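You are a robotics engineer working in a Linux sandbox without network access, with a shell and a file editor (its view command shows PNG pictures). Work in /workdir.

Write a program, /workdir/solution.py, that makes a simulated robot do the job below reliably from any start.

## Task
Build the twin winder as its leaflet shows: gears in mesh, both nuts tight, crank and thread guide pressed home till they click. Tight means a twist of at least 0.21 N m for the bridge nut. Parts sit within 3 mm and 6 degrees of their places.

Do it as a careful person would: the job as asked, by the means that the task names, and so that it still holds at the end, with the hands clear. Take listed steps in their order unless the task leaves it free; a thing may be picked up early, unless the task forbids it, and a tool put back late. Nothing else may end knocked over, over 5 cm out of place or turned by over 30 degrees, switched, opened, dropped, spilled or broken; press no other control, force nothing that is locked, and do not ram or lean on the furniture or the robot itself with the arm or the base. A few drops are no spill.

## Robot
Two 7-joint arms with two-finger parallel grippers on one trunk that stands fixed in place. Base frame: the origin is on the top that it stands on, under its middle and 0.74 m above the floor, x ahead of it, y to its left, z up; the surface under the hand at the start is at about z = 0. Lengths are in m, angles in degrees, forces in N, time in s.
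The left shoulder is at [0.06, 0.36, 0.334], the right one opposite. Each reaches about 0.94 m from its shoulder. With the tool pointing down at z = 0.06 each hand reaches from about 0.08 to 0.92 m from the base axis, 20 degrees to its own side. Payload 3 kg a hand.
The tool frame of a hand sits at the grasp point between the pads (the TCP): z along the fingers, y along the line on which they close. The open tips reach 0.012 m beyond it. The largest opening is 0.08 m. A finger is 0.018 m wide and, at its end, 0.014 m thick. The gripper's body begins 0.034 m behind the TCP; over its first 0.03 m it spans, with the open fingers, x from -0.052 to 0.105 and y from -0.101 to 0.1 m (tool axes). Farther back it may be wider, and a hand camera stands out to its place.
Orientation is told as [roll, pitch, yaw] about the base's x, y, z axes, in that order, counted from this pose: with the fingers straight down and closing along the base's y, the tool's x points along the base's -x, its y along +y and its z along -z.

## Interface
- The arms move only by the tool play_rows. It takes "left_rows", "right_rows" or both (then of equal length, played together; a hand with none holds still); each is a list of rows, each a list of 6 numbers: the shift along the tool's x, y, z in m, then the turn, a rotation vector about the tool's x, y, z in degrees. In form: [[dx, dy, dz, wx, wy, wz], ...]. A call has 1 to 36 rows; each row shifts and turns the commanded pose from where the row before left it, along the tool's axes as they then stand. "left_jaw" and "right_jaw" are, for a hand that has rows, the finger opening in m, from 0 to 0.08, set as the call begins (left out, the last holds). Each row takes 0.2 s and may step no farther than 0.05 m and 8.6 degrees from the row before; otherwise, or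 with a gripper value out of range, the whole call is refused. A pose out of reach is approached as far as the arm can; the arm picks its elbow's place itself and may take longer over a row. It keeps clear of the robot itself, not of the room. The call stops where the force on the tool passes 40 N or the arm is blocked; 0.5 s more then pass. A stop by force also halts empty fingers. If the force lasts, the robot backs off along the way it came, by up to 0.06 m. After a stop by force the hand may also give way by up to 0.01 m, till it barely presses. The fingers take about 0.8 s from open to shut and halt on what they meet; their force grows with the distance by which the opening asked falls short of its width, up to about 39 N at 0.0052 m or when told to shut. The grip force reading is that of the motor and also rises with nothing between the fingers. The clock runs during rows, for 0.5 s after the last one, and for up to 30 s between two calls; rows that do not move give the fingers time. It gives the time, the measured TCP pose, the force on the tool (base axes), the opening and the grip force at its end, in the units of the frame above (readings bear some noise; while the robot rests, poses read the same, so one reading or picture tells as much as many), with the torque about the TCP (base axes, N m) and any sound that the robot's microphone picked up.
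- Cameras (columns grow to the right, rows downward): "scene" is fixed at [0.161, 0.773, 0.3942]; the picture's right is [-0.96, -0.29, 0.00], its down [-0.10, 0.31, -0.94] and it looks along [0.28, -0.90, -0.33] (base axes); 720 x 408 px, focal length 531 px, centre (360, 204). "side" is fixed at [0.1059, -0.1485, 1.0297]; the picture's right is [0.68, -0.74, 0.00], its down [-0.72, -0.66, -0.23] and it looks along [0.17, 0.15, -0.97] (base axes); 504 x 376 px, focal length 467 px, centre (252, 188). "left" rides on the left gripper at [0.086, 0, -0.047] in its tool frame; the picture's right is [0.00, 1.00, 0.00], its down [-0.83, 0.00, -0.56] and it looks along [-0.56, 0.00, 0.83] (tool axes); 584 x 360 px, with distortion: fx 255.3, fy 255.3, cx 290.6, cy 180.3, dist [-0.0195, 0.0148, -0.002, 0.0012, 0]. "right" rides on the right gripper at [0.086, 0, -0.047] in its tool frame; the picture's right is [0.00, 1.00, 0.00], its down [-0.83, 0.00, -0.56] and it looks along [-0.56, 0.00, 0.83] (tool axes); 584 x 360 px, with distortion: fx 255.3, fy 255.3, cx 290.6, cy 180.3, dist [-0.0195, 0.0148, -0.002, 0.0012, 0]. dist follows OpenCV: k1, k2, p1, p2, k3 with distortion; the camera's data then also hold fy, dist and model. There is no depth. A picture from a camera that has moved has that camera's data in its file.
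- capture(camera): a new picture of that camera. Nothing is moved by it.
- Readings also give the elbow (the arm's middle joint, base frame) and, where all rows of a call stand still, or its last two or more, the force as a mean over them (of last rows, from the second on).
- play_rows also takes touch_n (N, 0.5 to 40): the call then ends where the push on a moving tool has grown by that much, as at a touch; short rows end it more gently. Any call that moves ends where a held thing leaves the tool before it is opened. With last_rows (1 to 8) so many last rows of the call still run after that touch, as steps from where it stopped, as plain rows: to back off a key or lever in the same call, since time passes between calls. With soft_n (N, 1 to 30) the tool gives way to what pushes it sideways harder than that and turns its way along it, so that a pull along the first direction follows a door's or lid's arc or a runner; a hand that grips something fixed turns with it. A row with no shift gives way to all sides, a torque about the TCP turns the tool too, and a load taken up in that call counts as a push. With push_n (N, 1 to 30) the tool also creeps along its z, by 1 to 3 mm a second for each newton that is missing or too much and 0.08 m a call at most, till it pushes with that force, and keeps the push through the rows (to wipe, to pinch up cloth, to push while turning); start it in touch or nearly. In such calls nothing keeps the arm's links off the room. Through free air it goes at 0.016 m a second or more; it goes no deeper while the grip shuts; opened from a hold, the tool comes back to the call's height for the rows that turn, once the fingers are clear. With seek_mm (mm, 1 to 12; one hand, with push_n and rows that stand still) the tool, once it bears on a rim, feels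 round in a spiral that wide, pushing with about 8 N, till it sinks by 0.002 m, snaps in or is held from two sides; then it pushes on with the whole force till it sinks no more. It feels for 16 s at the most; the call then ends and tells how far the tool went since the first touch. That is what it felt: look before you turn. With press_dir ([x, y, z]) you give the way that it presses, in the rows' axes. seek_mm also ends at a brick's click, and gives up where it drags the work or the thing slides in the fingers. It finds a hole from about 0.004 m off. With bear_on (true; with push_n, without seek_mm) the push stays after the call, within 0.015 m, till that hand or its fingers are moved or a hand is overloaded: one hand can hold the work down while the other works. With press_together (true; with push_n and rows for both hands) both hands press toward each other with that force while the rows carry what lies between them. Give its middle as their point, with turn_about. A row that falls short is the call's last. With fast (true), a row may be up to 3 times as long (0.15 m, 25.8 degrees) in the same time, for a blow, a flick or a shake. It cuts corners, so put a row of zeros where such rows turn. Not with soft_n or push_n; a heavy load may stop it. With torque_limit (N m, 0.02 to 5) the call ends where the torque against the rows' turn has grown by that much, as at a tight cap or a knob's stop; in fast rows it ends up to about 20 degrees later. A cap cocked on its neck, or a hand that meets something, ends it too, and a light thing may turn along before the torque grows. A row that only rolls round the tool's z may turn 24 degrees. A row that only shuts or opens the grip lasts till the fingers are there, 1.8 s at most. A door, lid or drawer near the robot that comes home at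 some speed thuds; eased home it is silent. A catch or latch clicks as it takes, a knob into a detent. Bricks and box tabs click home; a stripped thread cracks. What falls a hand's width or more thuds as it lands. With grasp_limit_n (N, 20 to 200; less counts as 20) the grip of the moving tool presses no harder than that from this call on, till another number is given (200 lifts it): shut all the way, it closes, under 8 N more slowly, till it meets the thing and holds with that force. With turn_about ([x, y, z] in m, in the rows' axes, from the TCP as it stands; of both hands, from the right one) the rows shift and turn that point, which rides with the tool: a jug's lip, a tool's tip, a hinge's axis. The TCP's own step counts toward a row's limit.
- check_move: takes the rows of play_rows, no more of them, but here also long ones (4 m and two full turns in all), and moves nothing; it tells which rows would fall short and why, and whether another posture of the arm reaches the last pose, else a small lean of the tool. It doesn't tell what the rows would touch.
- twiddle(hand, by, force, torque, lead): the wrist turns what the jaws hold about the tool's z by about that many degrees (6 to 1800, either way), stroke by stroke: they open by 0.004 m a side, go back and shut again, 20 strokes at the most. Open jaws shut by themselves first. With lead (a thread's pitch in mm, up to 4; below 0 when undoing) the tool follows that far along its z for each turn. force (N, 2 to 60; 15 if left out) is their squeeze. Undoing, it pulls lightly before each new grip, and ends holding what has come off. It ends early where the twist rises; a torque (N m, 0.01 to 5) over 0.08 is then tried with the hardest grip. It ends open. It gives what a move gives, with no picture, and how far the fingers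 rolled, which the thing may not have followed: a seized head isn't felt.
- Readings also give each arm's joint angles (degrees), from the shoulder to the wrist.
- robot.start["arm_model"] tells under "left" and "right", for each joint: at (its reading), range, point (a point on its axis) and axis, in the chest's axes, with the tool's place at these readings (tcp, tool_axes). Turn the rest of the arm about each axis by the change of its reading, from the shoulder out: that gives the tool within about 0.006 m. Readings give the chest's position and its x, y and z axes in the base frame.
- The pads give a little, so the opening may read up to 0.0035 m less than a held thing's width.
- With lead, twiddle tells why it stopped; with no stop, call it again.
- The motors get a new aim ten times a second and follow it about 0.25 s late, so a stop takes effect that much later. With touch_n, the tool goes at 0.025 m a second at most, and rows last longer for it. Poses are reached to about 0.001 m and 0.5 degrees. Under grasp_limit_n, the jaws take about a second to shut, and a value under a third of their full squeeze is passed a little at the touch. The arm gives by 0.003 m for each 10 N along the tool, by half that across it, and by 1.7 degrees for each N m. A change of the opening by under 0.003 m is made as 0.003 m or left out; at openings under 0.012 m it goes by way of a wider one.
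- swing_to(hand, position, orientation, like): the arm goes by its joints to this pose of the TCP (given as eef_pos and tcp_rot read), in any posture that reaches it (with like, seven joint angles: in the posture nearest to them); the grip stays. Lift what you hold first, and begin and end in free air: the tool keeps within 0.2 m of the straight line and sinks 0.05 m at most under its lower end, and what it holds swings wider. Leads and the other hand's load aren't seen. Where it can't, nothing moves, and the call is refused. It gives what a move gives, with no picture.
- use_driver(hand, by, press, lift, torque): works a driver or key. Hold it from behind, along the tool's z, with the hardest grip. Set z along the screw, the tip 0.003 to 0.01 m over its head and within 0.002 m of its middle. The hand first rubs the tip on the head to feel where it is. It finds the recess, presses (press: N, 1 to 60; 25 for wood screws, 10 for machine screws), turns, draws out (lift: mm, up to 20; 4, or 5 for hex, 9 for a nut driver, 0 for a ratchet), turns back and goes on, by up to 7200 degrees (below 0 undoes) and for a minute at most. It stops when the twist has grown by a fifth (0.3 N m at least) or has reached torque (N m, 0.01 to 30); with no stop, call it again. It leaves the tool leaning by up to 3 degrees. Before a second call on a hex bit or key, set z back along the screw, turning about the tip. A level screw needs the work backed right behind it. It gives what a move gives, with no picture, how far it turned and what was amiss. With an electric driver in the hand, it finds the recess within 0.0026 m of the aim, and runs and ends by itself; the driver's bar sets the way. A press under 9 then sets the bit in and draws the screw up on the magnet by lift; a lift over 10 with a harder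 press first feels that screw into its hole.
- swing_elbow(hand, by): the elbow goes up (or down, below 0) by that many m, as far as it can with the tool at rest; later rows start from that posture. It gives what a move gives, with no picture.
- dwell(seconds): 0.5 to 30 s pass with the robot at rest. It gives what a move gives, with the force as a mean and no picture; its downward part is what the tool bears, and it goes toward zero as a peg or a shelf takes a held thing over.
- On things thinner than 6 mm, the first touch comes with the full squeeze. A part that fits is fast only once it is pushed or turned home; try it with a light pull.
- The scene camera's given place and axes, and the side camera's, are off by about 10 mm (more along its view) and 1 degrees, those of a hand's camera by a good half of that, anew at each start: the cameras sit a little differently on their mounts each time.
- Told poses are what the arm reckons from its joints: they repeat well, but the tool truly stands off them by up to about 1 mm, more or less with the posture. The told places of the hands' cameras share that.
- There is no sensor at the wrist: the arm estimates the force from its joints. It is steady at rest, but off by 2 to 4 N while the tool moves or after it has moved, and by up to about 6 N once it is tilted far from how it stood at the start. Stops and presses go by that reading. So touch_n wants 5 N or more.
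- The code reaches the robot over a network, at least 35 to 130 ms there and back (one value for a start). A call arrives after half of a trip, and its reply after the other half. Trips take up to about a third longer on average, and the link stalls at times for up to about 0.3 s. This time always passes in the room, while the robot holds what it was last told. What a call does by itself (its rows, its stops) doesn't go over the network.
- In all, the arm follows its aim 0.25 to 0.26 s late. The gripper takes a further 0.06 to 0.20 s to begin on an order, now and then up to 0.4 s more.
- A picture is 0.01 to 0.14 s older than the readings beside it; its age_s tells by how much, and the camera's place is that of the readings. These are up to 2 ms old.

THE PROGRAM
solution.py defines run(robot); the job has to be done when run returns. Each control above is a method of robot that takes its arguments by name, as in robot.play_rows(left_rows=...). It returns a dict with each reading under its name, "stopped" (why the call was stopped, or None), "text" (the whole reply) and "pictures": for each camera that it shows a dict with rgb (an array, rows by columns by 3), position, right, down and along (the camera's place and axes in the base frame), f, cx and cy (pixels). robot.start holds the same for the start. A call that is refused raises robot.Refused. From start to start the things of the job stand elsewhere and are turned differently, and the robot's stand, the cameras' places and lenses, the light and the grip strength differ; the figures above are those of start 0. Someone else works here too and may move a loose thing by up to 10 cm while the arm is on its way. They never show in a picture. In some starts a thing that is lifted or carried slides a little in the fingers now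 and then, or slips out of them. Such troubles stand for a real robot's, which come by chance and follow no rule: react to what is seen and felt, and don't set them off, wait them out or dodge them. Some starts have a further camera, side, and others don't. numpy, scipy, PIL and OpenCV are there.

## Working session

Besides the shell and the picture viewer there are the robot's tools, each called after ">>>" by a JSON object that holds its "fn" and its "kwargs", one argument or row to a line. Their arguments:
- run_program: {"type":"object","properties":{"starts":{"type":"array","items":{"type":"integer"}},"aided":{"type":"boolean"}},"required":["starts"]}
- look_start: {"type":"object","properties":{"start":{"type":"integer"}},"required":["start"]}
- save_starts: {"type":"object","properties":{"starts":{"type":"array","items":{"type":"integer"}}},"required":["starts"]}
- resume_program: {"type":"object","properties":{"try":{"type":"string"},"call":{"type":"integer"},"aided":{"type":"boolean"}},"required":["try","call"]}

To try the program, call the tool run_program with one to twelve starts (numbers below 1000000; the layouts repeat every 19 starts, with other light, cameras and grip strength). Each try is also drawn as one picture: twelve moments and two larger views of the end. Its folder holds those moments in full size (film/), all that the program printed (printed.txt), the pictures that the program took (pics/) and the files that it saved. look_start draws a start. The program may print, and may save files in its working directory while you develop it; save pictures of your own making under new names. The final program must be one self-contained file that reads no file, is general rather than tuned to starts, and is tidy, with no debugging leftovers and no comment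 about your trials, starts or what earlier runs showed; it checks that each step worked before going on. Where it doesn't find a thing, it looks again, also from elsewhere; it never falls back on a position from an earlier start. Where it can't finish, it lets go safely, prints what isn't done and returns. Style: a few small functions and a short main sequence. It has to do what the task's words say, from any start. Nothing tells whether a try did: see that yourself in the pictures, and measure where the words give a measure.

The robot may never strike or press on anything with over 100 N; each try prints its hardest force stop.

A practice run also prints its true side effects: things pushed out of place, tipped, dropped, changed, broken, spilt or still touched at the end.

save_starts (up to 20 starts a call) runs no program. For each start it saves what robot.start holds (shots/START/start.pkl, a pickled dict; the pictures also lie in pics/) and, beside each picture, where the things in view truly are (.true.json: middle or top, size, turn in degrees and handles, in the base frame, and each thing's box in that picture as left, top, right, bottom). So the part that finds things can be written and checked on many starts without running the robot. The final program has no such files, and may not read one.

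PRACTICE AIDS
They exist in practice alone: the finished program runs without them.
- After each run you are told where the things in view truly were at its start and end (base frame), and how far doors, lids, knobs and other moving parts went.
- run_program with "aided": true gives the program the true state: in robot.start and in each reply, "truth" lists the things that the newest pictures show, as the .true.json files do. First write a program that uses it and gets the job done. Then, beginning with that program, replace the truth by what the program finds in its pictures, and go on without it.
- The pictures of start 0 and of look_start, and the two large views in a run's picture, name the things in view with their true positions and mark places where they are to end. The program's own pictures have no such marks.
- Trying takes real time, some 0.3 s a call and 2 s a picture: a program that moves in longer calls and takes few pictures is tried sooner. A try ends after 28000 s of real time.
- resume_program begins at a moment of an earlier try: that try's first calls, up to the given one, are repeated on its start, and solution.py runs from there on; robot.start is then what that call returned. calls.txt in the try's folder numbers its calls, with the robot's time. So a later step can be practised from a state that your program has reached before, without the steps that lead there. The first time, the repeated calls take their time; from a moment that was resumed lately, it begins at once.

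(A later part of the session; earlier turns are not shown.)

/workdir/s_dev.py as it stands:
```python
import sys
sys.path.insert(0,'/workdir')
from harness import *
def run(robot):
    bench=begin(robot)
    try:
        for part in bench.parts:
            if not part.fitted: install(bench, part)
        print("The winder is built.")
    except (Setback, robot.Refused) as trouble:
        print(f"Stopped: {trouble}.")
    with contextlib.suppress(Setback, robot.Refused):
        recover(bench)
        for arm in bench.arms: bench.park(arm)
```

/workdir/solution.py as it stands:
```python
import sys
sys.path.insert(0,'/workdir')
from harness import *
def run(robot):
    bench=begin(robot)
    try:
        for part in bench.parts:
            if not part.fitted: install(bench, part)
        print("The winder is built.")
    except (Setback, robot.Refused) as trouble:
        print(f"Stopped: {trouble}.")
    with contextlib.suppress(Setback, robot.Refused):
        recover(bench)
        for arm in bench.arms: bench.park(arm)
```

>>> {"fn": "run_program", "kwargs": {
  "starts": [92,93,94,95,96,97,98,99,100,101,102,103]
}}

```text
start 92: the program ran to its end; ended at 1472 s after 584 calls; force stops 1, the hardest at 55 N; side effects: none; picture: runs/050_start92/film.png
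truly, at the start (base frame, m): brass bush middle [0.205, 0.062, 0.018], turned 127.0 degrees; brass bush middle [0.328, 0.096, 0.018], turned -95.0 degrees; brass bush middle [0.438, 0.104, 0.018], turned 124.0 degrees; brass bush middle [0.37, 0.094, 0.018], turned 167.0 degrees; big gear middle [0.144, 0.233, 0.049], turned 134.0 degrees; spindle gear middle [0.198, -0.066, 0.042], turned 54.0 degrees; idler gear middle [0.107, 0.023, 0.025], turned -171.0 degrees; spindle gear middle [0.423, 0.182, 0.042], turned -116.0 degrees; bridge bar middle [0.415, -0.07, 0.023], turned -90.0 degrees; spacer tube middle [0.142, -0.246, 0.025], turned 20.0 degrees; red thread bobbin middle [0.245, -0.3, 0.016], turned -90.0 degrees; red thread reel middle [0.282, -0.427, 0.033], turned 58.0 degrees; spacer tube middle [0.286, -0.227, 0.025], turned 138.0 degrees; green thread bobbin middle [0.192, -0.194, 0.016], turned -118.0 degrees; green thread reel middle [0.222, -0.462, 0.015], turned 2.0 degrees; bridge nut middle [0.334, -0.234, 0.016], turned -143.0 degrees
truly, at the end (base frame, m): brass bush middle [0.267, -0.12, 0.024], turned -51.0 degrees; brass bush middle [0.268, -0.059, 0.024], turned 168.0 degrees; brass bush middle [0.268, -0.089, 0.024], turned 66.0 degrees; brass bush middle [0.268, -0.017, 0.024], turned 137.0 degrees; big gear middle [0.268, -0.017, 0.059], turned -132.0 degrees; spindle gear middle [0.267, -0.12, 0.052], turned -30.0 degrees; idler gear middle [0.268, -0.09, 0.044], turned -160.0 degrees; spindle gear middle [0.267, -0.059, 0.052], turned -90.0 degrees; bridge bar middle [0.268, -0.069, 0.061], turned -90.0 degrees; spacer tube middle [0.267, 0.031, 0.041], turned -9.0 degrees; red thread bobbin middle [0.267, -0.059, 0.074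], turned 45.0 degrees; red thread reel middle [0.327, -0.06, 0.049], turned -76.0 degrees; spacer tube middle [0.267, -0.169, 0.041], turned -147.0 degrees; green thread bobbin middle [0.267, -0.12, 0.074], turned -43.0 degrees; green thread reel middle [0.327, -0.12, 0.049], turned -31.0 degrees; bridge nut middle [0.267, 0.031, 0.072], turned -99.0 degrees
Setback: the nut is not home.
Setback: the nut is not where it was.
The winder is built.

start 93: the program ran to its end; ended at 1474 s after 573 calls; force stops 1, the hardest at 40 N; side effects: none; picture: runs/050_start93/film.png
truly, at the start (base frame, m): brass bush middle [0.256, 0.32, 0.018], turned 167.0 degrees; brass bush middle [0.305, 0.224, 0.018], turned -94.0 degrees; brass bush middle [0.396, 0.211, 0.018], turned -108.0 degrees; brass bush middle [0.36, -0.132, 0.018], turned 179.0 degrees; big gear middle [0.315, 0.343, 0.049], turned -87.0 degrees; spindle gear middle [0.103, 0.18, 0.033], turned 52.0 degrees; idler gear middle [0.167, 0.048, 0.034], turned 2.0 degrees; spindle gear middle [0.455, 0.284, 0.033], turned -5.0 degrees; bridge bar middle [0.415, 0.03, 0.023], turned -90.0 degrees; spacer tube middle [0.131, -0.135, 0.016], turned 165.0 degrees; red thread bobbin middle [0.245, -0.2, 0.016], turned -90.0 degrees; red thread reel middle [0.2, -0.265, 0.033], turned -90.0 degrees; spacer tube middle [0.33, -0.186, 0.025], turned 173.0 degrees; green thread bobbin middle [0.088, -0.224, 0.007], turned -42.0 degrees; green thread reel middle [0.204, -0.372, 0.015], turned 7.0 degrees; bridge nut middle [0.241, -0.144, 0.016], turned -98.0 degrees
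truly, at the end (base frame, m): brass bush middle [0.268, 0.082, 0.024], turned -117.0 degrees; brass bush middle [0.268, 0.041, 0.024], turned -18.0 degrees; brass bush middle [0.268, 0.01, 0.024], turned -108.0 degrees; brass bush middle [0.268, -0.02, 0.024], turned -121.0 degrees; big gear middle [0.268, 0.083, 0.059], turned 96.0 degrees; spindle gear middle [0.268, -0.02, 0.052], turned 92.0 degrees; idler gear middle [0.268, 0.01, 0.044], turned -120.0 degrees; spindle gear middle [0.268, 0.04, 0.052], turned 30.0 degrees; bridge bar middle [0.268, 0.03, 0.061], turned -90.0 degrees; spacer tube middle [0.268, -0.07, 0.041], turned 15.0 degrees; red thread bobbin middle [0.268, 0.04, 0.074], turned 90.0 degrees; red thread reel middle [0.328, 0.04, 0.049], turned -165.0 degrees; spacer tube middle [0.267, 0.13, 0.041], turned -157.0 degrees; green thread bobbin middle [0.268, -0.02, 0.074], turned -176.0 degrees; green thread reel middle [0.327, -0.02, 0.049], turned 29.0 degrees; bridge nut middle [0.267, 0.13, 0.072], turned -98.0 degrees
Setback: the bush is not where it was.
Setback: the idler gear is not where it was.
The winder is built.

start 94: the program ran to its end; ended at 1401 s after 553 calls; force stops 0; side effects: none; picture: runs/050_start94/film.png
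truly, at the start (base frame, m): brass bush middle [0.385, 0.216, 0.018], turned 93.0 degrees; brass bush middle [0.29, 0.045, 0.018], turned -90.0 degrees; brass bush middle [0.484, 0.069, 0.018], turned -115.0 degrees; brass bush middle [0.306, 0.088, 0.018], turned 178.0 degrees; big gear middle [0.176, 0.116, 0.04], turned 65.0 degrees; spindle gear middle [0.294, 0.16, 0.042], turned 179.0 degrees; idler gear middle [0.144, -0.096, 0.025], turned 69.0 degrees; spindle gear middle [0.48, 0.174, 0.042], turned 86.0 degrees; bridge bar middle [0.465, -0.12, 0.023], turned -90.0 degrees; spacer tube middle [0.229, -0.244, 0.025], turned -156.0 degrees; red thread bobbin middle [0.295, -0.35, 0.016], turned -90.0 degrees; red thread reel middle [0.305, -0.527, 0.015], turned 10.0 degrees; spacer tube middle [0.308, -0.27, 0.025], turned 49.0 degrees; green thread bobbin middle [0.24, -0.129, 0.016], turned -144.0 degrees; green thread reel middle [0.32, -0.415, 0.033], turned -90.0 degrees; bridge nut middle [0.36, -0.285, 0.016], turned -90.0 degrees
truly, at the end (base frame, m): brass bush middle [0.317, -0.17, 0.024], turned -149.0 degrees; brass bush middle [0.317, -0.11, 0.024], turned -45.0 degrees; brass bush middle [0.318, -0.068, 0.024], turned -145.0 degrees; brass bush middle [0.317, -0.14, 0.024], turned -152.0 degrees; big gear middle [0.317, -0.069, 0.059], turned 109.0 degrees; spindle gear middle [0.317, -0.17, 0.052], turned -180.0 degrees; idler gear middle [0.318, -0.14, 0.044], turned 81.0 degrees; spindle gear middle [0.317, -0.11, 0.052], turned 117.0 degrees; bridge bar middle [0.318, -0.12, 0.061], turned -90.0 degrees; spacer tube middle [0.318, -0.021, 0.041], turned -66.0 degrees; red thread bobbin middle [0.318, -0.11, 0.074], turned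 -120.0 degrees; red thread reel middle [0.378, -0.111, 0.049], turned 53.0 degrees; spacer tube middle [0.317, -0.22, 0.041], turned 64.0 degrees; green thread bobbin middle [0.317, -0.17, 0.074], turned -173.0 degrees; green thread reel middle [0.378, -0.171, 0.049], turned 119.0 degrees; bridge nut middle [0.318, -0.22, 0.072], turned -138.0 degrees
The winder is built.

start 95: the program ran to its end; ended at 1578 s after 629 calls; force stops 0; side effects: none; picture: runs/050_start95/film.png
truly, at the start (base frame, m): brass bush middle [0.237, 0.097, 0.018], turned -170.0 degrees; brass bush middle [0.356, 0.144, 0.018], turned -28.0 degrees; brass bush middle [0.49, 0.182, 0.018], turned -140.0 degrees; brass bush middle [0.431, 0.164, 0.018], turned 70.0 degrees; big gear middle [0.151, 0.09, 0.04], turned 75.0 degrees; spindle gear middle [0.151, 0.214, 0.01], turned 135.0 degrees; idler gear middle [0.306, 0.302, 0.034], turned 11.0 degrees; spindle gear middle [0.505, 0.267, 0.033], turned -168.0 degrees; bridge bar middle [0.465, -0.02, 0.023], turned -90.0 degrees; spacer tube middle [0.239, -0.09, 0.025], turned 31.0 degrees; red thread bobbin middle [0.295, -0.25, 0.016], turned -90.0 degrees; red thread reel middle [0.248, -0.396, 0.024], turned 43.0 degrees; spacer tube middle [0.295, -0.185, 0.025], turned -90.0 degrees; green thread bobbin middle [0.183, -0.314, 0.012], turned 102.0 degrees; green thread reel middle [0.311, -0.412, 0.015], turned -177.0 degrees; bridge nut middle [0.344, -0.208, 0.016], turned 41.0 degrees
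truly, at the end (base frame, m): brass bush middle [0.318, 0.033, 0.024], turned 167.0 degrees; brass bush middle [0.318, -0.07, 0.024], turned 62.0 degrees; brass bush middle [0.317, -0.04, 0.024], turned -36.0 degrees; brass bush middle [0.318, -0.009, 0.024], turned 104.0 degrees; big gear middle [0.318, 0.031, 0.059], turned 48.0 degrees; spindle gear middle [0.319, -0.011, 0.052], turned -150.0 degrees; idler gear middle [0.318, -0.04, 0.044], turned 100.0 degrees; spindle gear middle [0.317, -0.07, 0.052], turned -29.0 degrees; bridge bar middle [0.318, -0.02, 0.061], turned -90.0 degrees; spacer tube middle [0.317, 0.08, 0.041], turned 121.0 degrees; red thread bobbin middle [0.319, -0.011, 0.074], turned 60.0 degrees; red thread reel middle [0.377, -0.009, 0.049], turned -33.0 degrees; spacer tube middle [0.317, -0.119, 0.041], turned -15.0 degrees; green thread bobbin middle [0.318, -0.07, 0.074], turned 136.0 degrees; green thread reel middle [0.378, -0.07, 0.049], turned -135.0 degrees; bridge nut middle [0.317, 0.08, 0.072], turned 55.0 degrees
Setback: the bush has slipped.
Setback: there is no room for the fingers at the green bobbin.
Setback: the crank has slipped.
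The winder is built.

start 96: the program ran to its end; ended at 1378 s after 559 calls; force stops 0; side effects: none; picture: runs/050_start96/film.png
truly, at the start (base frame, m): brass bush middle [0.127, 0.193, 0.009], turned -65.0 degrees; brass bush middle [0.406, 0.132, 0.018], turned -83.0 degrees; brass bush middle [0.422, 0.083, 0.018], turned 74.0 degrees; brass bush middle [0.315, 0.127, 0.018], turned 14.0 degrees; big gear middle [0.212, 0.27, 0.049], turned -84.0 degrees; spindle gear middle [0.325, 0.213, 0.042], turned -25.0 degrees; idler gear middle [0.115, 0.084, 0.025], turned 174.0 degrees; spindle gear middle [0.432, 0.229, 0.042], turned 130.0 degrees; bridge bar middle [0.415, -0.07, 0.023], turned -90.0 degrees; spacer tube middle [0.097, -0.128, 0.016], turned 117.0 degrees; red thread bobbin middle [0.245, -0.3, 0.016], turned -90.0 degrees; red thread reel middle [0.212, -0.413, 0.033], turned 4.0 degrees; spacer tube middle [0.295, -0.283, 0.025], turned 44.0 degrees; green thread bobbin middle [0.18, -0.086, 0.016], turned -113.0 degrees; green thread reel middle [0.27, -0.365, 0.033], turned -90.0 degrees; bridge nut middle [0.31, -0.235, 0.016], turned -90.0 degrees
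truly, at the end (base frame, m): brass bush middle [0.267, -0.12, 0.024], turned 38.0 degrees; brass bush middle [0.267, -0.018, 0.024], turned -68.0 degrees; brass bush middle [0.267, -0.059, 0.024], turned -23.0 degrees; brass bush middle [0.267, -0.09, 0.025], turned 11.0 degrees; big gear middle [0.267, -0.018, 0.059], turned 1.0 degrees; spindle gear middle [0.267, -0.12, 0.052], turned -61.0 degrees; idler gear middle [0.267, -0.089, 0.045], turned -141.0 degrees; spindle gear middle [0.268, -0.059, 0.052], turned 120.0 degrees; bridge bar middle [0.267, -0.069, 0.061], turned -90.0 degrees; spacer tube middle [0.268, 0.031, 0.041], turned 117.0 degrees; red thread bobbin middle [0.268, -0.059, 0.074], turned 17.0 degrees; red thread reel middle [0.327, -0.06, 0.049], turned -70.0 degrees; spacer tube middle [0.267, -0.169, 0.041], turned -136.0 degrees; green thread bobbin middle [0.267, -0.12, 0.074], turned -143.0 degrees; green thread reel middle [0.328, -0.12, 0.049], turned 0.0 degrees; bridge nut middle [0.267, 0.031, 0.072], turned 179.0 degrees
The winder is built.

start 97: the program ran to its end; ended at 1313 s after 515 calls; force stops 0; side effects: none; picture: runs/050_start97/film.png
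truly, at the start (base frame, m): brass bush middle [0.244, 0.044, 0.018], turned 140.0 degrees; brass bush middle [0.484, 0.204, 0.018], turned 130.0 degrees; brass bush middle [0.297, 0.148, 0.018], turned 36.0 degrees; brass bush middle [0.425, -0.142, 0.018], turned -48.0 degrees; big gear middle [0.163, 0.228, 0.04], turned 89.0 degrees; spindle gear middle [0.383, 0.318, 0.042], turned 52.0 degrees; idler gear middle [0.14, 0.128, 0.025], turned -56.0 degrees; spindle gear middle [0.452, 0.286, 0.042], turned 78.0 degrees; bridge bar middle [0.465, -0.02, 0.023], turned -90.0 degrees; spacer tube middle [0.212, -0.037, 0.025], turned -25.0 degrees; red thread bobbin middle [0.295, -0.25, 0.016], turned -90.0 degrees; red thread reel middle [0.25, -0.315, 0.033], turned -90.0 degrees; spacer tube middle [0.261, -0.185, 0.025], turned -113.0 degrees; green thread bobbin middle [0.183, -0.281, 0.012], turned -177.0 degrees; green thread reel middle [0.32, -0.371, 0.033], turned 111.0 degrees; bridge nut middle [0.356, -0.213, 0.016], turned -166.0 degrees
truly, at the end (base frame, m): brass bush middle [0.317, 0.032, 0.024], turned 91.0 degrees; brass bush middle [0.317, -0.01, 0.024], turned 144.0 degrees; brass bush middle [0.318, -0.039, 0.024], turned 12.0 degrees; brass bush middle [0.318, -0.069, 0.024], turned 87.0 degrees; big gear middle [0.317, 0.032, 0.059], turned -180.0 degrees; spindle gear middle [0.317, -0.01, 0.052], turned 151.0 degrees; idler gear middle [0.318, -0.039, 0.044], turned -39.0 degrees; spindle gear middle [0.318, -0.07, 0.052], turned -150.0 degrees; bridge bar middle [0.318, -0.019, 0.061], turned -90.0 degrees; spacer tube middle [0.317, -0.12, 0.041], turned -26.0 degrees; red thread bobbin middle [0.317, -0.01, 0.074], turned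 -178.0 degrees; red thread reel middle [0.377, -0.01, 0.049], turned -59.0 degrees; spacer tube middle [0.318, 0.08, 0.041], turned -114.0 degrees; green thread bobbin middle [0.318, -0.07, 0.074], turned 96.0 degrees; green thread reel middle [0.378, -0.069, 0.049], turned 98.0 degrees; bridge nut middle [0.317, -0.12, 0.072], turned -137.0 degrees
The winder is built.

start 98: the program ran to its end; ended at 1388 s after 548 calls; force stops 1, the hardest at 40 N; side effects: none; picture: runs/050_start98/film.png
truly, at the start (base frame, m): brass bush middle [0.362, 0.304, 0.018], turned 78.0 degrees; brass bush middle [0.363, 0.125, 0.018], turned 36.0 degrees; brass bush middle [0.452, 0.146, 0.018], turned -68.0 degrees; brass bush middle [0.494, 0.184, 0.018], turned 3.0 degrees; big gear middle [0.199, 0.083, 0.049], turned -76.0 degrees; spindle gear middle [0.184, 0.178, 0.033], turned 154.0 degrees; idler gear middle [0.17, 0.279, 0.025], turned 139.0 degrees; spindle gear middle [0.497, 0.244, 0.042], turned 51.0 degrees; bridge bar middle [0.465, -0.02, 0.023], turned -90.0 degrees; spacer tube middle [0.202, -0.109, 0.025], turned 109.0 degrees; red thread bobbin middle [0.295, -0.25, 0.016], turned -90.0 degrees; red thread reel middle [0.268, -0.32, 0.033], turned -114.0 degrees; spacer tube middle [0.281, -0.165, 0.025], turned 145.0 degrees; green thread bobbin middle [0.068, -0.214, 0.007], turned 29.0 degrees; green thread reel middle [0.273, -0.417, 0.015], turned 5.0 degrees; bridge nut middle [0.36, -0.234, 0.016], turned -13.0 degrees
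truly, at the end (base frame, m): brass bush middle [0.318, -0.04, 0.024], turned -76.0 degrees; brass bush middle [0.317, -0.01, 0.024], turned 21.0 degrees; brass bush middle [0.318, 0.032, 0.024], turned -52.0 degrees; brass bush middle [0.318, -0.07, 0.024], turned 102.0 degrees; big gear middle [0.318, 0.031, 0.059], turned -48.0 degrees; spindle gear middle [0.317, -0.07, 0.052], turned -179.0 degrees; idler gear middle [0.317, -0.04, 0.044], turned -159.0 degrees; spindle gear middle [0.318, -0.01, 0.052], turned -90.0 degrees; bridge bar middle [0.318, -0.02, 0.061], turned -90.0 degrees; spacer tube middle [0.318, 0.081, 0.041], turned 169.0 degrees; red thread bobbin middle [0.317, -0.01, 0.074], turned -177.0 degrees; red thread reel middle [0.377, -0.01, 0.049], turned -178.0 degrees; spacer tube middle [0.317, -0.119, 0.041], turned -123.0 degrees; green thread bobbin middle [0.317, -0.07, 0.074], turned -104.0 degrees; green thread reel middle [0.378, -0.07, 0.049], turned 46.0 degrees; bridge nut middle [0.318, -0.12, 0.072], turned -30.0 degrees
Setback: the spacer is not where it was.
The winder is built.

start 99: the program ran to its end; ended at 1420 s after 554 calls; force stops 0; side effects: none; picture: runs/050_start99/film.png
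truly, at the start (base frame, m): brass bush middle [0.233, 0.077, 0.018], turned 98.0 degrees; brass bush middle [0.491, 0.118, 0.018], turned -135.0 degrees; brass bush middle [0.32, 0.162, 0.018], turned 77.0 degrees; brass bush middle [0.426, 0.158, 0.018], turned -78.0 degrees; big gear middle [0.162, 0.228, 0.037], turned 22.0 degrees; spindle gear middle [0.383, 0.266, 0.042], turned 22.0 degrees; idler gear middle [0.179, 0.095, 0.025], turned 18.0 degrees; spindle gear middle [0.498, 0.27, 0.042], turned -118.0 degrees; bridge bar middle [0.465, -0.02, 0.023], turned -90.0 degrees; spacer tube middle [0.109, -0.059, 0.016], turned -127.0 degrees; red thread bobbin middle [0.295, -0.25, 0.016], turned -90.0 degrees; red thread reel middle [0.295, -0.327, 0.033], turned 12.0 degrees; spacer tube middle [0.289, -0.169, 0.025], turned -61.0 degrees; green thread bobbin middle [0.183, -0.316, 0.012], turned 78.0 degrees; green thread reel middle [0.298, -0.405, 0.024], turned -108.0 degrees; bridge nut middle [0.369, -0.221, 0.016], turned 159.0 degrees
truly, at the end (base frame, m): brass bush middle [0.318, -0.069, 0.024], turned 85.0 degrees; brass bush middle [0.318, -0.01, 0.024], turned -81.0 degrees; brass bush middle [0.318, 0.033, 0.024], turned 99.0 degrees; brass bush middle [0.317, -0.039, 0.024], turned -64.0 degrees; big gear middle [0.317, 0.031, 0.059], turned 121.0 degrees; spindle gear middle [0.317, -0.069, 0.052], turned -150.0 degrees; idler gear middle [0.317, -0.039, 0.044], turned 59.0 degrees; spindle gear middle [0.318, -0.01, 0.052], turned 179.0 degrees; bridge bar middle [0.318, -0.02, 0.061], turned -90.0 degrees; spacer tube middle [0.318, 0.081, 0.041], turned 172.0 degrees; red thread bobbin middle [0.318, -0.01, 0.074], turned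 -165.0 degrees; red thread reel middle [0.377, -0.01, 0.049], turned 161.0 degrees; spacer tube middle [0.318, -0.12, 0.041], turned -16.0 degrees; green thread bobbin middle [0.317, -0.069, 0.074], turned -2.0 degrees; green thread reel middle [0.377, -0.07, 0.049], turned 147.0 degrees; bridge nut middle [0.318, 0.08, 0.072], turned 67.0 degrees
Setback: the nut is not where it was.
Setback: there is no room for the fingers at the green bobbin.
The winder is built.

start 100: the program ran to its end; ended at 1477 s after 581 calls; force stops 0; side effects: none; picture: runs/050_start100/film.png
truly, at the start (base frame, m): brass bush middle [0.348, 0.17, 0.018], turned -98.0 degrees; brass bush middle [0.329, 0.058, 0.018], turned -80.0 degrees; brass bush middle [0.287, 0.074, 0.018], turned 170.0 degrees; brass bush middle [0.248, 0.101, 0.018], turned -12.0 degrees; big gear middle [0.18, -0.101, 0.049], turned 5.0 degrees; spindle gear middle [0.202, 0.176, 0.042], turned 155.0 degrees; idler gear middle [0.097, -0.093, 0.025], turned 25.0 degrees; spindle gear middle [0.448, 0.159, 0.042], turned -77.0 degrees; bridge bar middle [0.415, -0.12, 0.023], turned -90.0 degrees; spacer tube middle [0.164, -0.452, 0.025], turned -6.0 degrees; red thread bobbin middle [0.245, -0.35, 0.016], turned -90.0 degrees; red thread reel middle [0.213, -0.42, 0.033], turned 151.0 degrees; spacer tube middle [0.335, -0.332, 0.025], turned -106.0 degrees; green thread bobbin middle [0.055, -0.221, 0.007], turned 27.0 degrees; green thread reel middle [0.268, -0.516, 0.015], turned 172.0 degrees; bridge nut middle [0.256, -0.3, 0.016], turned 130.0 degrees
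truly, at the end (base frame, m): brass bush middle [0.268, -0.139, 0.024], turned -113.0 degrees; brass bush middle [0.268, -0.11, 0.024], turned -77.0 degrees; brass bush middle [0.268, -0.17, 0.024], turned -4.0 degrees; brass bush middle [0.267, -0.067, 0.024], turned -44.0 degrees; big gear middle [0.267, -0.068, 0.059], turned -49.0 degrees; spindle gear middle [0.268, -0.17, 0.052], turned 151.0 degrees; idler gear middle [0.268, -0.14, 0.044], turned -160.0 degrees; spindle gear middle [0.268, -0.11, 0.052], turned -119.0 degrees; bridge bar middle [0.268, -0.119, 0.061], turned -90.0 degrees; spacer tube middle [0.267, -0.02, 0.041], turned 111.0 degrees; red thread bobbin middle [0.268, -0.11, 0.074], turned 31.0 degrees; red thread reel middle [0.328, -0.109, 0.049], turned -134.0 degrees; spacer tube middle [0.267, -0.219, 0.041], turned -61.0 degrees; green thread bobbin middle [0.268, -0.17, 0.074], turned -109.0 degrees; green thread reel middle [0.328, -0.17, 0.049], turned 83.0 degrees; bridge nut middle [0.268, -0.02, 0.072], turned -163.0 degrees
Setback: the fingers did not close on the bush.
Setback: the big gear has slipped.
The winder is built.

start 101: the program ran to its end; ended at 1456 s after 554 calls; force stops 0; side effects: none; picture: runs/050_start101/film.png
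truly, at the start (base frame, m): brass bush middle [0.092, 0.12, 0.009], turned 70.0 degrees; brass bush middle [0.438, 0.155, 0.018], turned -19.0 degrees; brass bush middle [0.424, 0.091, 0.018], turned 112.0 degrees; brass bush middle [0.479, 0.14, 0.018], turned 63.0 degrees; big gear middle [0.246, 0.184, 0.046], turned 28.0 degrees; spindle gear middle [0.17, 0.239, 0.033], turned 21.0 degrees; idler gear middle [0.247, 0.3, 0.034], turned -177.0 degrees; spindle gear middle [0.531, 0.232, 0.01], turned 107.0 degrees; bridge bar middle [0.465, -0.02, 0.023], turned -90.0 degrees; spacer tube middle [0.24, -0.065, 0.025], turned 109.0 degrees; red thread bobbin middle [0.295, -0.25, 0.016], turned -90.0 degrees; red thread reel middle [0.309, -0.413, 0.015], turned 177.0 degrees; spacer tube middle [0.295, -0.185, 0.025], turned -90.0 degrees; green thread bobbin middle [0.139, -0.202, 0.007], turned 4.0 degrees; green thread reel middle [0.32, -0.315, 0.033], turned -90.0 degrees; bridge nut middle [0.36, -0.185, 0.016], turned -90.0 degrees
truly, at the end (base frame, m): brass bush middle [0.318, -0.009, 0.024], turned -100.0 degrees; brass bush middle [0.317, -0.07, 0.024], turned 8.0 degrees; brass bush middle [0.317, 0.033, 0.024], turned 95.0 degrees; big gear middle [0.317, 0.032, 0.059], turned -12.0 degrees; spindle gear middle [0.317, -0.069, 0.052], turned 120.0 degrees; idler gear middle [0.317, -0.04, 0.044], turned -60.0 degrees; spindle gear middle [0.317, -0.009, 0.052], turned -31.0 degrees; bridge bar middle [0.316, -0.019, 0.061], turned -90.0 degrees; spacer tube middle [0.318, 0.08, 0.041], turned 19.0 degrees; red thread bobbin middle [0.317, -0.009, 0.074], turned -164.0 degrees; red thread reel middle [0.377, -0.01, 0.049], turned 105.0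 degrees; spacer tube middle [0.317, -0.119, 0.041], turned 15.0 degrees; green thread bobbin middle [0.317, -0.07, 0.074], turned 78.0 degrees; green thread reel middle [0.378, -0.07, 0.049], turned 165.0 degrees; bridge nut middle [0.317, 0.081, 0.072], turned -167.0 degrees; bridge nut middle [0.317, -0.119, 0.072], turned -17.0 degrees
Setback: the guide is not where it was.
The winder is built.

start 102: the program ran to its end; ended at 1454 s after 589 calls; force stops 0; side effects: none; picture: runs/050_start102/film.png
truly, at the start (base frame, m): brass bush middle [0.197, 0.108, 0.018], turned 95.0 degrees; brass bush middle [0.29, 0.195, 0.018], turned -90.0 degrees; brass bush middle [0.424, 0.122, 0.018], turned 170.0 degrees; brass bush middle [0.398, 0.247, 0.018], turned 91.0 degrees; big gear middle [0.144, 0.228, 0.04], turned -2.0 degrees; spindle gear middle [0.227, 0.323, 0.042], turned 161.0 degrees; idler gear middle [0.392, 0.329, 0.034], turned 80.0 degrees; spindle gear middle [0.45, 0.35, 0.042], turned -154.0 degrees; bridge bar middle [0.465, 0.03, 0.023], turned -90.0 degrees; spacer tube middle [0.166, -0.241, 0.009], turned 87.0 degrees; red thread bobbin middle [0.295, -0.2, 0.016], turned -90.0 degrees; red thread reel middle [0.271, -0.311, 0.033], turned 71.0 degrees; spacer tube middle [0.28, -0.162, 0.025], turned -80.0 degrees; green thread bobbin middle [0.124, -0.088, 0.007], turned -85.0 degrees; green thread reel middle [0.32, -0.265, 0.033], turned -90.0 degrees; bridge nut middle [0.36, -0.135, 0.016], turned -90.0 degrees
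truly, at the end (base frame, m): big gear middle [0.317, 0.083, 0.059], turned -72.0 degrees; spindle gear middle [0.317, -0.02, 0.052], turned -120.0 degrees; idler gear middle [0.317, 0.011, 0.044], turned 141.0 degrees; spindle gear middle [0.318, 0.041, 0.052], turned 179.0 degrees; bridge bar middle [0.318, 0.03, 0.061], turned -90.0 degrees; spacer tube middle [0.318, -0.07, 0.041], turned -165.0 degrees; red thread bobbin middle [0.318, 0.041, 0.074], turned -179.0 degrees; red thread reel middle [0.377, 0.04, 0.049], turned -20.0 degrees; spacer tube middle [0.317, 0.13, 0.041], turned -65.0 degrees; green thread bobbin middle [0.317, -0.02, 0.074], turned 36.0 degrees; green thread reel middle [0.377, -0.02, 0.049], turned -139.0 degrees; bridge nut middle [0.317, -0.07, 0.072], turned 165.0 degrees; bridge nut middle [0.317, 0.13, 0.072], turned 149.0 degrees; crank middle [0.317, 0.069, 0.103], turned -91.0 degrees; thread guide middle [0.377, 0.105, 0.042], turned 49.0 degrees; green shorts middle [0.373, 0.573, 0.029], its own corners (two of the hem, then the upper outer ends) [[0.325, 0.582, 0.001], [0.331, 0.47, 0.001], [0.446, 0.451, 0.005], [0.471, 0.589, 0.003]], the middle of its top edge [0.397, 0.492, 0.001], 19% lying open
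Setback: the bush has slipped.
Setback: the crank is not where it was.
The winder is built.

start 103: the program ran to its end; ended at 1354 s after 514 calls; force stops 0; side effects: none; picture: runs/050_start103/film.png
truly, at the start (base frame, m): brass bush middle [0.381, 0.3, 0.018], turned 66.0 degrees; brass bush middle [0.351, 0.131, 0.018], turned -86.0 degrees; brass bush middle [0.428, 0.164, 0.018], turned -124.0 degrees; brass bush middle [0.344, 0.164, 0.018], turned 50.0 degrees; big gear middle [0.184, 0.244, 0.04], turned -80.0 degrees; spindle gear middle [0.304, 0.316, 0.042], turned -28.0 degrees; idler gear middle [0.176, 0.004, 0.025], turned 127.0 degrees; spindle gear middle [0.472, 0.245, 0.042], turned -24.0 degrees; bridge bar middle [0.465, -0.02, 0.023], turned -90.0 degrees; spacer tube middle [0.093, -0.118, 0.016], turned 143.0 degrees; red thread bobbin middle [0.295, -0.25, 0.016], turned -90.0 degrees; red thread reel middle [0.275, -0.31, 0.033], turned -114.0 degrees; spacer tube middle [0.275, -0.192, 0.025], turned 154.0 degrees; green thread bobbin middle [0.123, -0.07, 0.007], turned 99.0 degrees; green thread reel middle [0.269, -0.377, 0.033], turned -107.0 degrees; bridge nut middle [0.36, -0.185, 0.016], turned -90.0 degrees
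truly, at the end (base frame, m): brass bush middle [0.318, -0.039, 0.024], turned 73.0 degrees; brass bush middle [0.318, -0.07, 0.024], turned -69.0 degrees; brass bush middle [0.318, 0.033, 0.024], turned -34.0 degrees; big gear middle [0.318, 0.033, 0.059], turned 24.0 degrees; spindle gear middle [0.318, -0.07, 0.052], turned 90.0 degrees; idler gear middle [0.318, -0.039, 0.044], turned 121.0 degrees; spindle gear middle [0.318, -0.009, 0.052], turned -62.0 degrees; bridge bar middle [0.318, -0.019, 0.061], turned -90.0 degrees; spacer tube middle [0.317, 0.08, 0.041], turned 142.0 degrees; red thread bobbin middle [0.318, -0.009, 0.074], turned 46.0 degrees; red thread reel middle [0.378, -0.01, 0.049], turned 22.0 degrees; spacer tube middle [0.318, -0.12, 0.041], turned 170.0 degrees; green thread bobbin middle [0.318, -0.07, 0.074], turned -69.0 degrees; green thread reel middle [0.378, -0.07, 0.049], turned 27.0 degrees; bridge nut middle [0.318, -0.12, 0.072], turned -45.0 degrees; bridge nut middle [0.317, 0.08, 0.072], turned -145.0 degrees
Setback: the fingers did not get round the crank.
The winder is built.
```

```bash
cd /workdir && ls && cat mk && wc -l solution.py s_dev.py && grep -n -i "not home" -B25 -A25 runs/050_start92/log.txt | cut -c1-220 | head -150
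```

```text
__pycache__
cache
cal004.pkl
colours.pkl
data.py
dev0.py
dv.py
e60.py
e61.py
e62.py
e63.py
ed.py
fake.py
harness.py
hs
ins
k_seat_old.py
lg
lgs
meas.py
mk
nutlib.py
pics
pl
runs
s_dev.py
s_test1.py
s_test2.py
s_test3.py
shots
sm
smoke.py
sol_037.py
solution.py
src
src_037
src_044
src_048
src_049
src_old1
src_old2
src_old3
src_old4
src_old5
src_old6
start0
t1.py
t10.py
t11.py
t12.py
t13.py
t14.py
t15.py
t16.py
t17.py
t18.py
t19.py
t2.py
t20.py
t21.py
t22.py
t23.py
t24.py
t25.py
t26.py
t27.py
t28.py
t29.py
t2b.py
t3.py
t30.py
t31.py
t32.py
t33.py
t34.py
t35.py
t36.py
t37.py
t38.py
t39.py
t4.py
t40.py
t41.py
t42.py
t43.py
t44.py
t45.py
t46.py
t47.py
t48.py
t49.py
t5.py
t50.py
t51.py
t52.py
t53.py
t54.py
t55.py
t56.py
t57.py
t58.py
t59.py
t6.py
t60.py
t7.py
t8.py
t9.py
tries
v
xl.py
#!/usr/bin/env python3
"builds the self-contained solution from src"
import glob,re,sys
s=''.join(open(f).read() for f in sorted(glob.glob('/workdir/src/*.py')))
out=[]
for l in s.split('\n'):
    if re.match(r'\s*(log|shot|keep|checkpoint)\(|\s*best=\(cost',l): continue
    out.append(re.sub(r'; (log\(|missing\[0\]\.score).*','',l))
s='\n'.join(out).replace('def __init__(self, kind, place=None)','def __init__(self, kind, place)')
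compile(s,'solution','exec')
assert not re.search(r'(?<![.\w])(log|shot|keep|checkpoint|P)\(',s)
open(sys.argv[1] if len(sys.argv)>1 else '/workdir/solution.py','w').write(s)
print(len(out),'lines; over 120 columns:',sum(len(l)>120 for l in out))
 14 solution.py
 14 s_dev.py
 28 total
420-  plate [ 0.71 -0.14  0.02]
421-  want [267.55  29.45  80.41]
422-    #289 t574.7 w977 play_ l  [268.   29.3  96.7] F [0.6, -1.3, 2.0] gap 29.1 
423-    #290 t576.5 w982 play_ l {'touch_n': 6} [267.4  29.9  87.4] F [0.8, -1.8, 2.0] gap 29.1 STOP 6: touch
424-  height 7.0
425-    #291 t578.0 w985 play_ l {'left_jaw': 0.0364} [267.4  29.9  87.4] F [1.3, -2.2, 1.7] gap 36.2 
426-    #292 t579.6 w986 play_ l  [268.   29.4 175. ] F [-0.2, -0.6, -0.6] gap 36.2 
427-    #293 t580.6 w987 swing l  [267.8  29.6 174.9] F [0.2, -0.5, 0.1] gap 36.2 
428-    #294 t582.6 w988 play_ l {'left_jaw': 0.042} [267.1  29.3  99.4] F [0.2, -0.3, 0.6] gap 42.1 
429-    #295 t584.2 w989 play_ l {'touch_n': 9, 'left_jaw': 0.042} [268.   29.4  85.7] F [1.1, -0.1, 0.9] gap 42.1 
430-    #296 t615.0 w1079 twidd l {'by': 480, 'force': 40, 'lead': 1.25, 'torque': 0.26} [267.9  29.9  83.7] F [1.3, -1.9, -0.5] gap 45.0 fingers rolled: 480.0 | strokes: 4 -80.0
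431-    #297 t616.3 w1080 play_ l {'touch_n': 9, 'left_jaw': 0.042} [267.5  28.8  85.5] F [1.2, -0.6, -0.3] gap 41.9 
432-    #298 t647.3 w1188 twidd l {'by': 480, 'force': 40, 'lead': 1.25, 'torque': 0.26} [267.7  29.6  83.8] F [1.4, -1.3, 1.0] gap 44.5 fingers rolled: 480.0 | strokes: 4 -182.7
433-    #299 t648.6 w1190 play_ l {'touch_n': 9, 'left_jaw': 0.042} [267.1  28.6  86.5] F [1.9, -1.1, 0.5] gap 41.4 
434-    #300 t687.6 w1312 twidd l {'by': 480, 'force': 40, 'lead': 1.25, 'torque': 0.26} [267.5  30.1  84.1] F [1.0, -1.2, 0.9] gap 44.5 fingers rolled: 480.0 | strokes: 4 -130.2
435-    #301 t688.9 w1313 play_ l {'touch_n': 9, 'left_jaw': 0.042} [267.9  29.1  86.5] F [0.5, -1.7, 0.6] gap 41.4 
436-    #302 t728.1 w1439 twidd l {'by': 480, 'force': 40, 'lead': 1.25, 'torque': 0.26} [267.7  30.7  84.1] F [0.9, -0.4, 0.7] gap 44.5 fingers rolled: 480.0 | strokes: 4 -76.7
437-    #303 t729.4 w1440 play_ l {'touch_n': 9, 'left_jaw': 0.042} [267.6  28.8  86.8] F [-0.3, 0.5, 0.1] gap 41.4 
438-    #304 t730.5 w1444 twidd l {'by': 480, 'force': 40, 'lead': 1.25, 'torque': 0.26} [266.8  30.   86.5] F [-0.4, -0.3, 0.3] gap 28.2 | stopped: the force on the tool passed its limit at 55 N (the readings are from a
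439-    #305 t732.7 w1448 play_ l {'left_jaw': 0.038} [266.9  29.2  82.7] F [1.2, 0.6, 0.2] gap 38.2 
440-    #306 t734.1 w1454 play_ l {'left_jaw': 0.0} [267.7  29.9  82.9] F [2.5, -0.3, 0.3] gap 28.5 
441-    #307 t743.1 w1505 play_ l {'torque_limit': 0.26} [267.2  30.2  82.7] F [0.3, 4.0, -0.6] gap 28.5 
442-    #308 t743.9 w1510 play_ l  [267.2  30.2  82.7] F [0.1, 4.6, -0.5] gap 28.5 
443-    #309 t745.7 w1515 play_ l {'left_jaw': 0.038} [267.   30.2  82.6] F [0.7, -0.3, -0.5] gap 38.6 
444-    #310 t747.3 w1516 play_ l  [266.4  30.  175.6] F [0.8, -1.0, -0.3] gap 38.6 
445:SETBACK the nut is not home
446-    #311 t749.7 w1518 swing l  [302.5  42.2 173.4] F [0.8, -1.2, 0.7] gap 38.6 
447-    #312 capture left
448-    #313 t752.1 w1520 swing l  [274.3  66.4 173. ] F [1.5, -1.2, 1.5] gap 38.6 
449-    #314 capture left
450-    #315 t754.5 w1523 swing l  [238.7  53.1 173. ] F [1.2, -0.8, 1.0] gap 38.6 
451-    #316 capture left
452-    #317 t756.8 w1525 swing l  [232.1  16.2 173.6] F [1.2, 0.3, 0.5] gap 38.6 
453-    #318 capture left
454-    #319 t763.8 w1530 swing l  [286.3  -3.1 172.9] F [1.2, -0.5, 0.1] gap 38.6 
455-    #320 capture left
456-    #321 t765.4 w1532 swing l  [296.5   5.1 173.6] F [0.4, 0.2, 0.0] gap 38.6 
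457-    #322 capture left
458-on mate 0.82 [-0.04  0.89  0.24] 6
459-found nut [267.41  29.91  65.24  -0.     0.     0.47] 0.8125623141193736
460-    #323 t771.2 w1537 swing l  [267.7  29.3 174.3] F [-0.2, -1.2, -0.4] gap 38.6 
461-    #324 t773.2 w1539 play_ l {'left_jaw': 0.042} [267.2  29.   99.8] F [0.3, 0.1, 1.5] gap 41.4 
462-    #325 t774.8 w1540 play_ l {'touch_n': 9, 'left_jaw': 0.042} [267.6  29.4  85.6] F [1.0, -0.4, 0.8] gap 41.4 
463-    #326 t791.4 w1602 twidd l {'by': 480, 'force': 40, 'lead': 1.25, 'torque': 0.26} [267.   30.5  85.4] F [0.2, -0.7, -0.3] gap 44.5 | fingers rolled: 188.0 | strokes: 3 | stopped: the twist at the wrist rose to the
464-    #327 t793.5 w1604 play_ l {'left_jaw': 0.038} [267.5  29.   83.2] F [1.1, -0.1, 1.6] gap 37.4 
465-    #328 t795.1 w1609 play_ l {'left_jaw': 0.0} [267.2  29.2  82.7] F [-1.2, 1.0, 1.9] gap 28.5 
466-    #329 t801.8 w1640 play_ l  [267.6  30.3  82.4] F [-1.9, 4.0, 0.8] gap 28.6 
467-    #330 t803.6 w1645 play_ l {'left_jaw': 0.038} [267.6  30.4  82.3] F [0.6, -0.7, 0.0] gap 38.6 
468-    #331 t805.1 w1646 play_ l  [267.7  30.3 175.1] F [0.0, -2.1, -0.5] gap 38.6 
469-    #332 t809.5 w1649 swing l  [267.7  28.8 175. ] F [0.1, 0.3, 1.3] gap 38.6 
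470-    #333 t811.5 w1650 play_ l {'left_jaw': 0.013} [267.7  29.4 104.9] F [0.6, -1.0, 0.8] gap 12.6 
```

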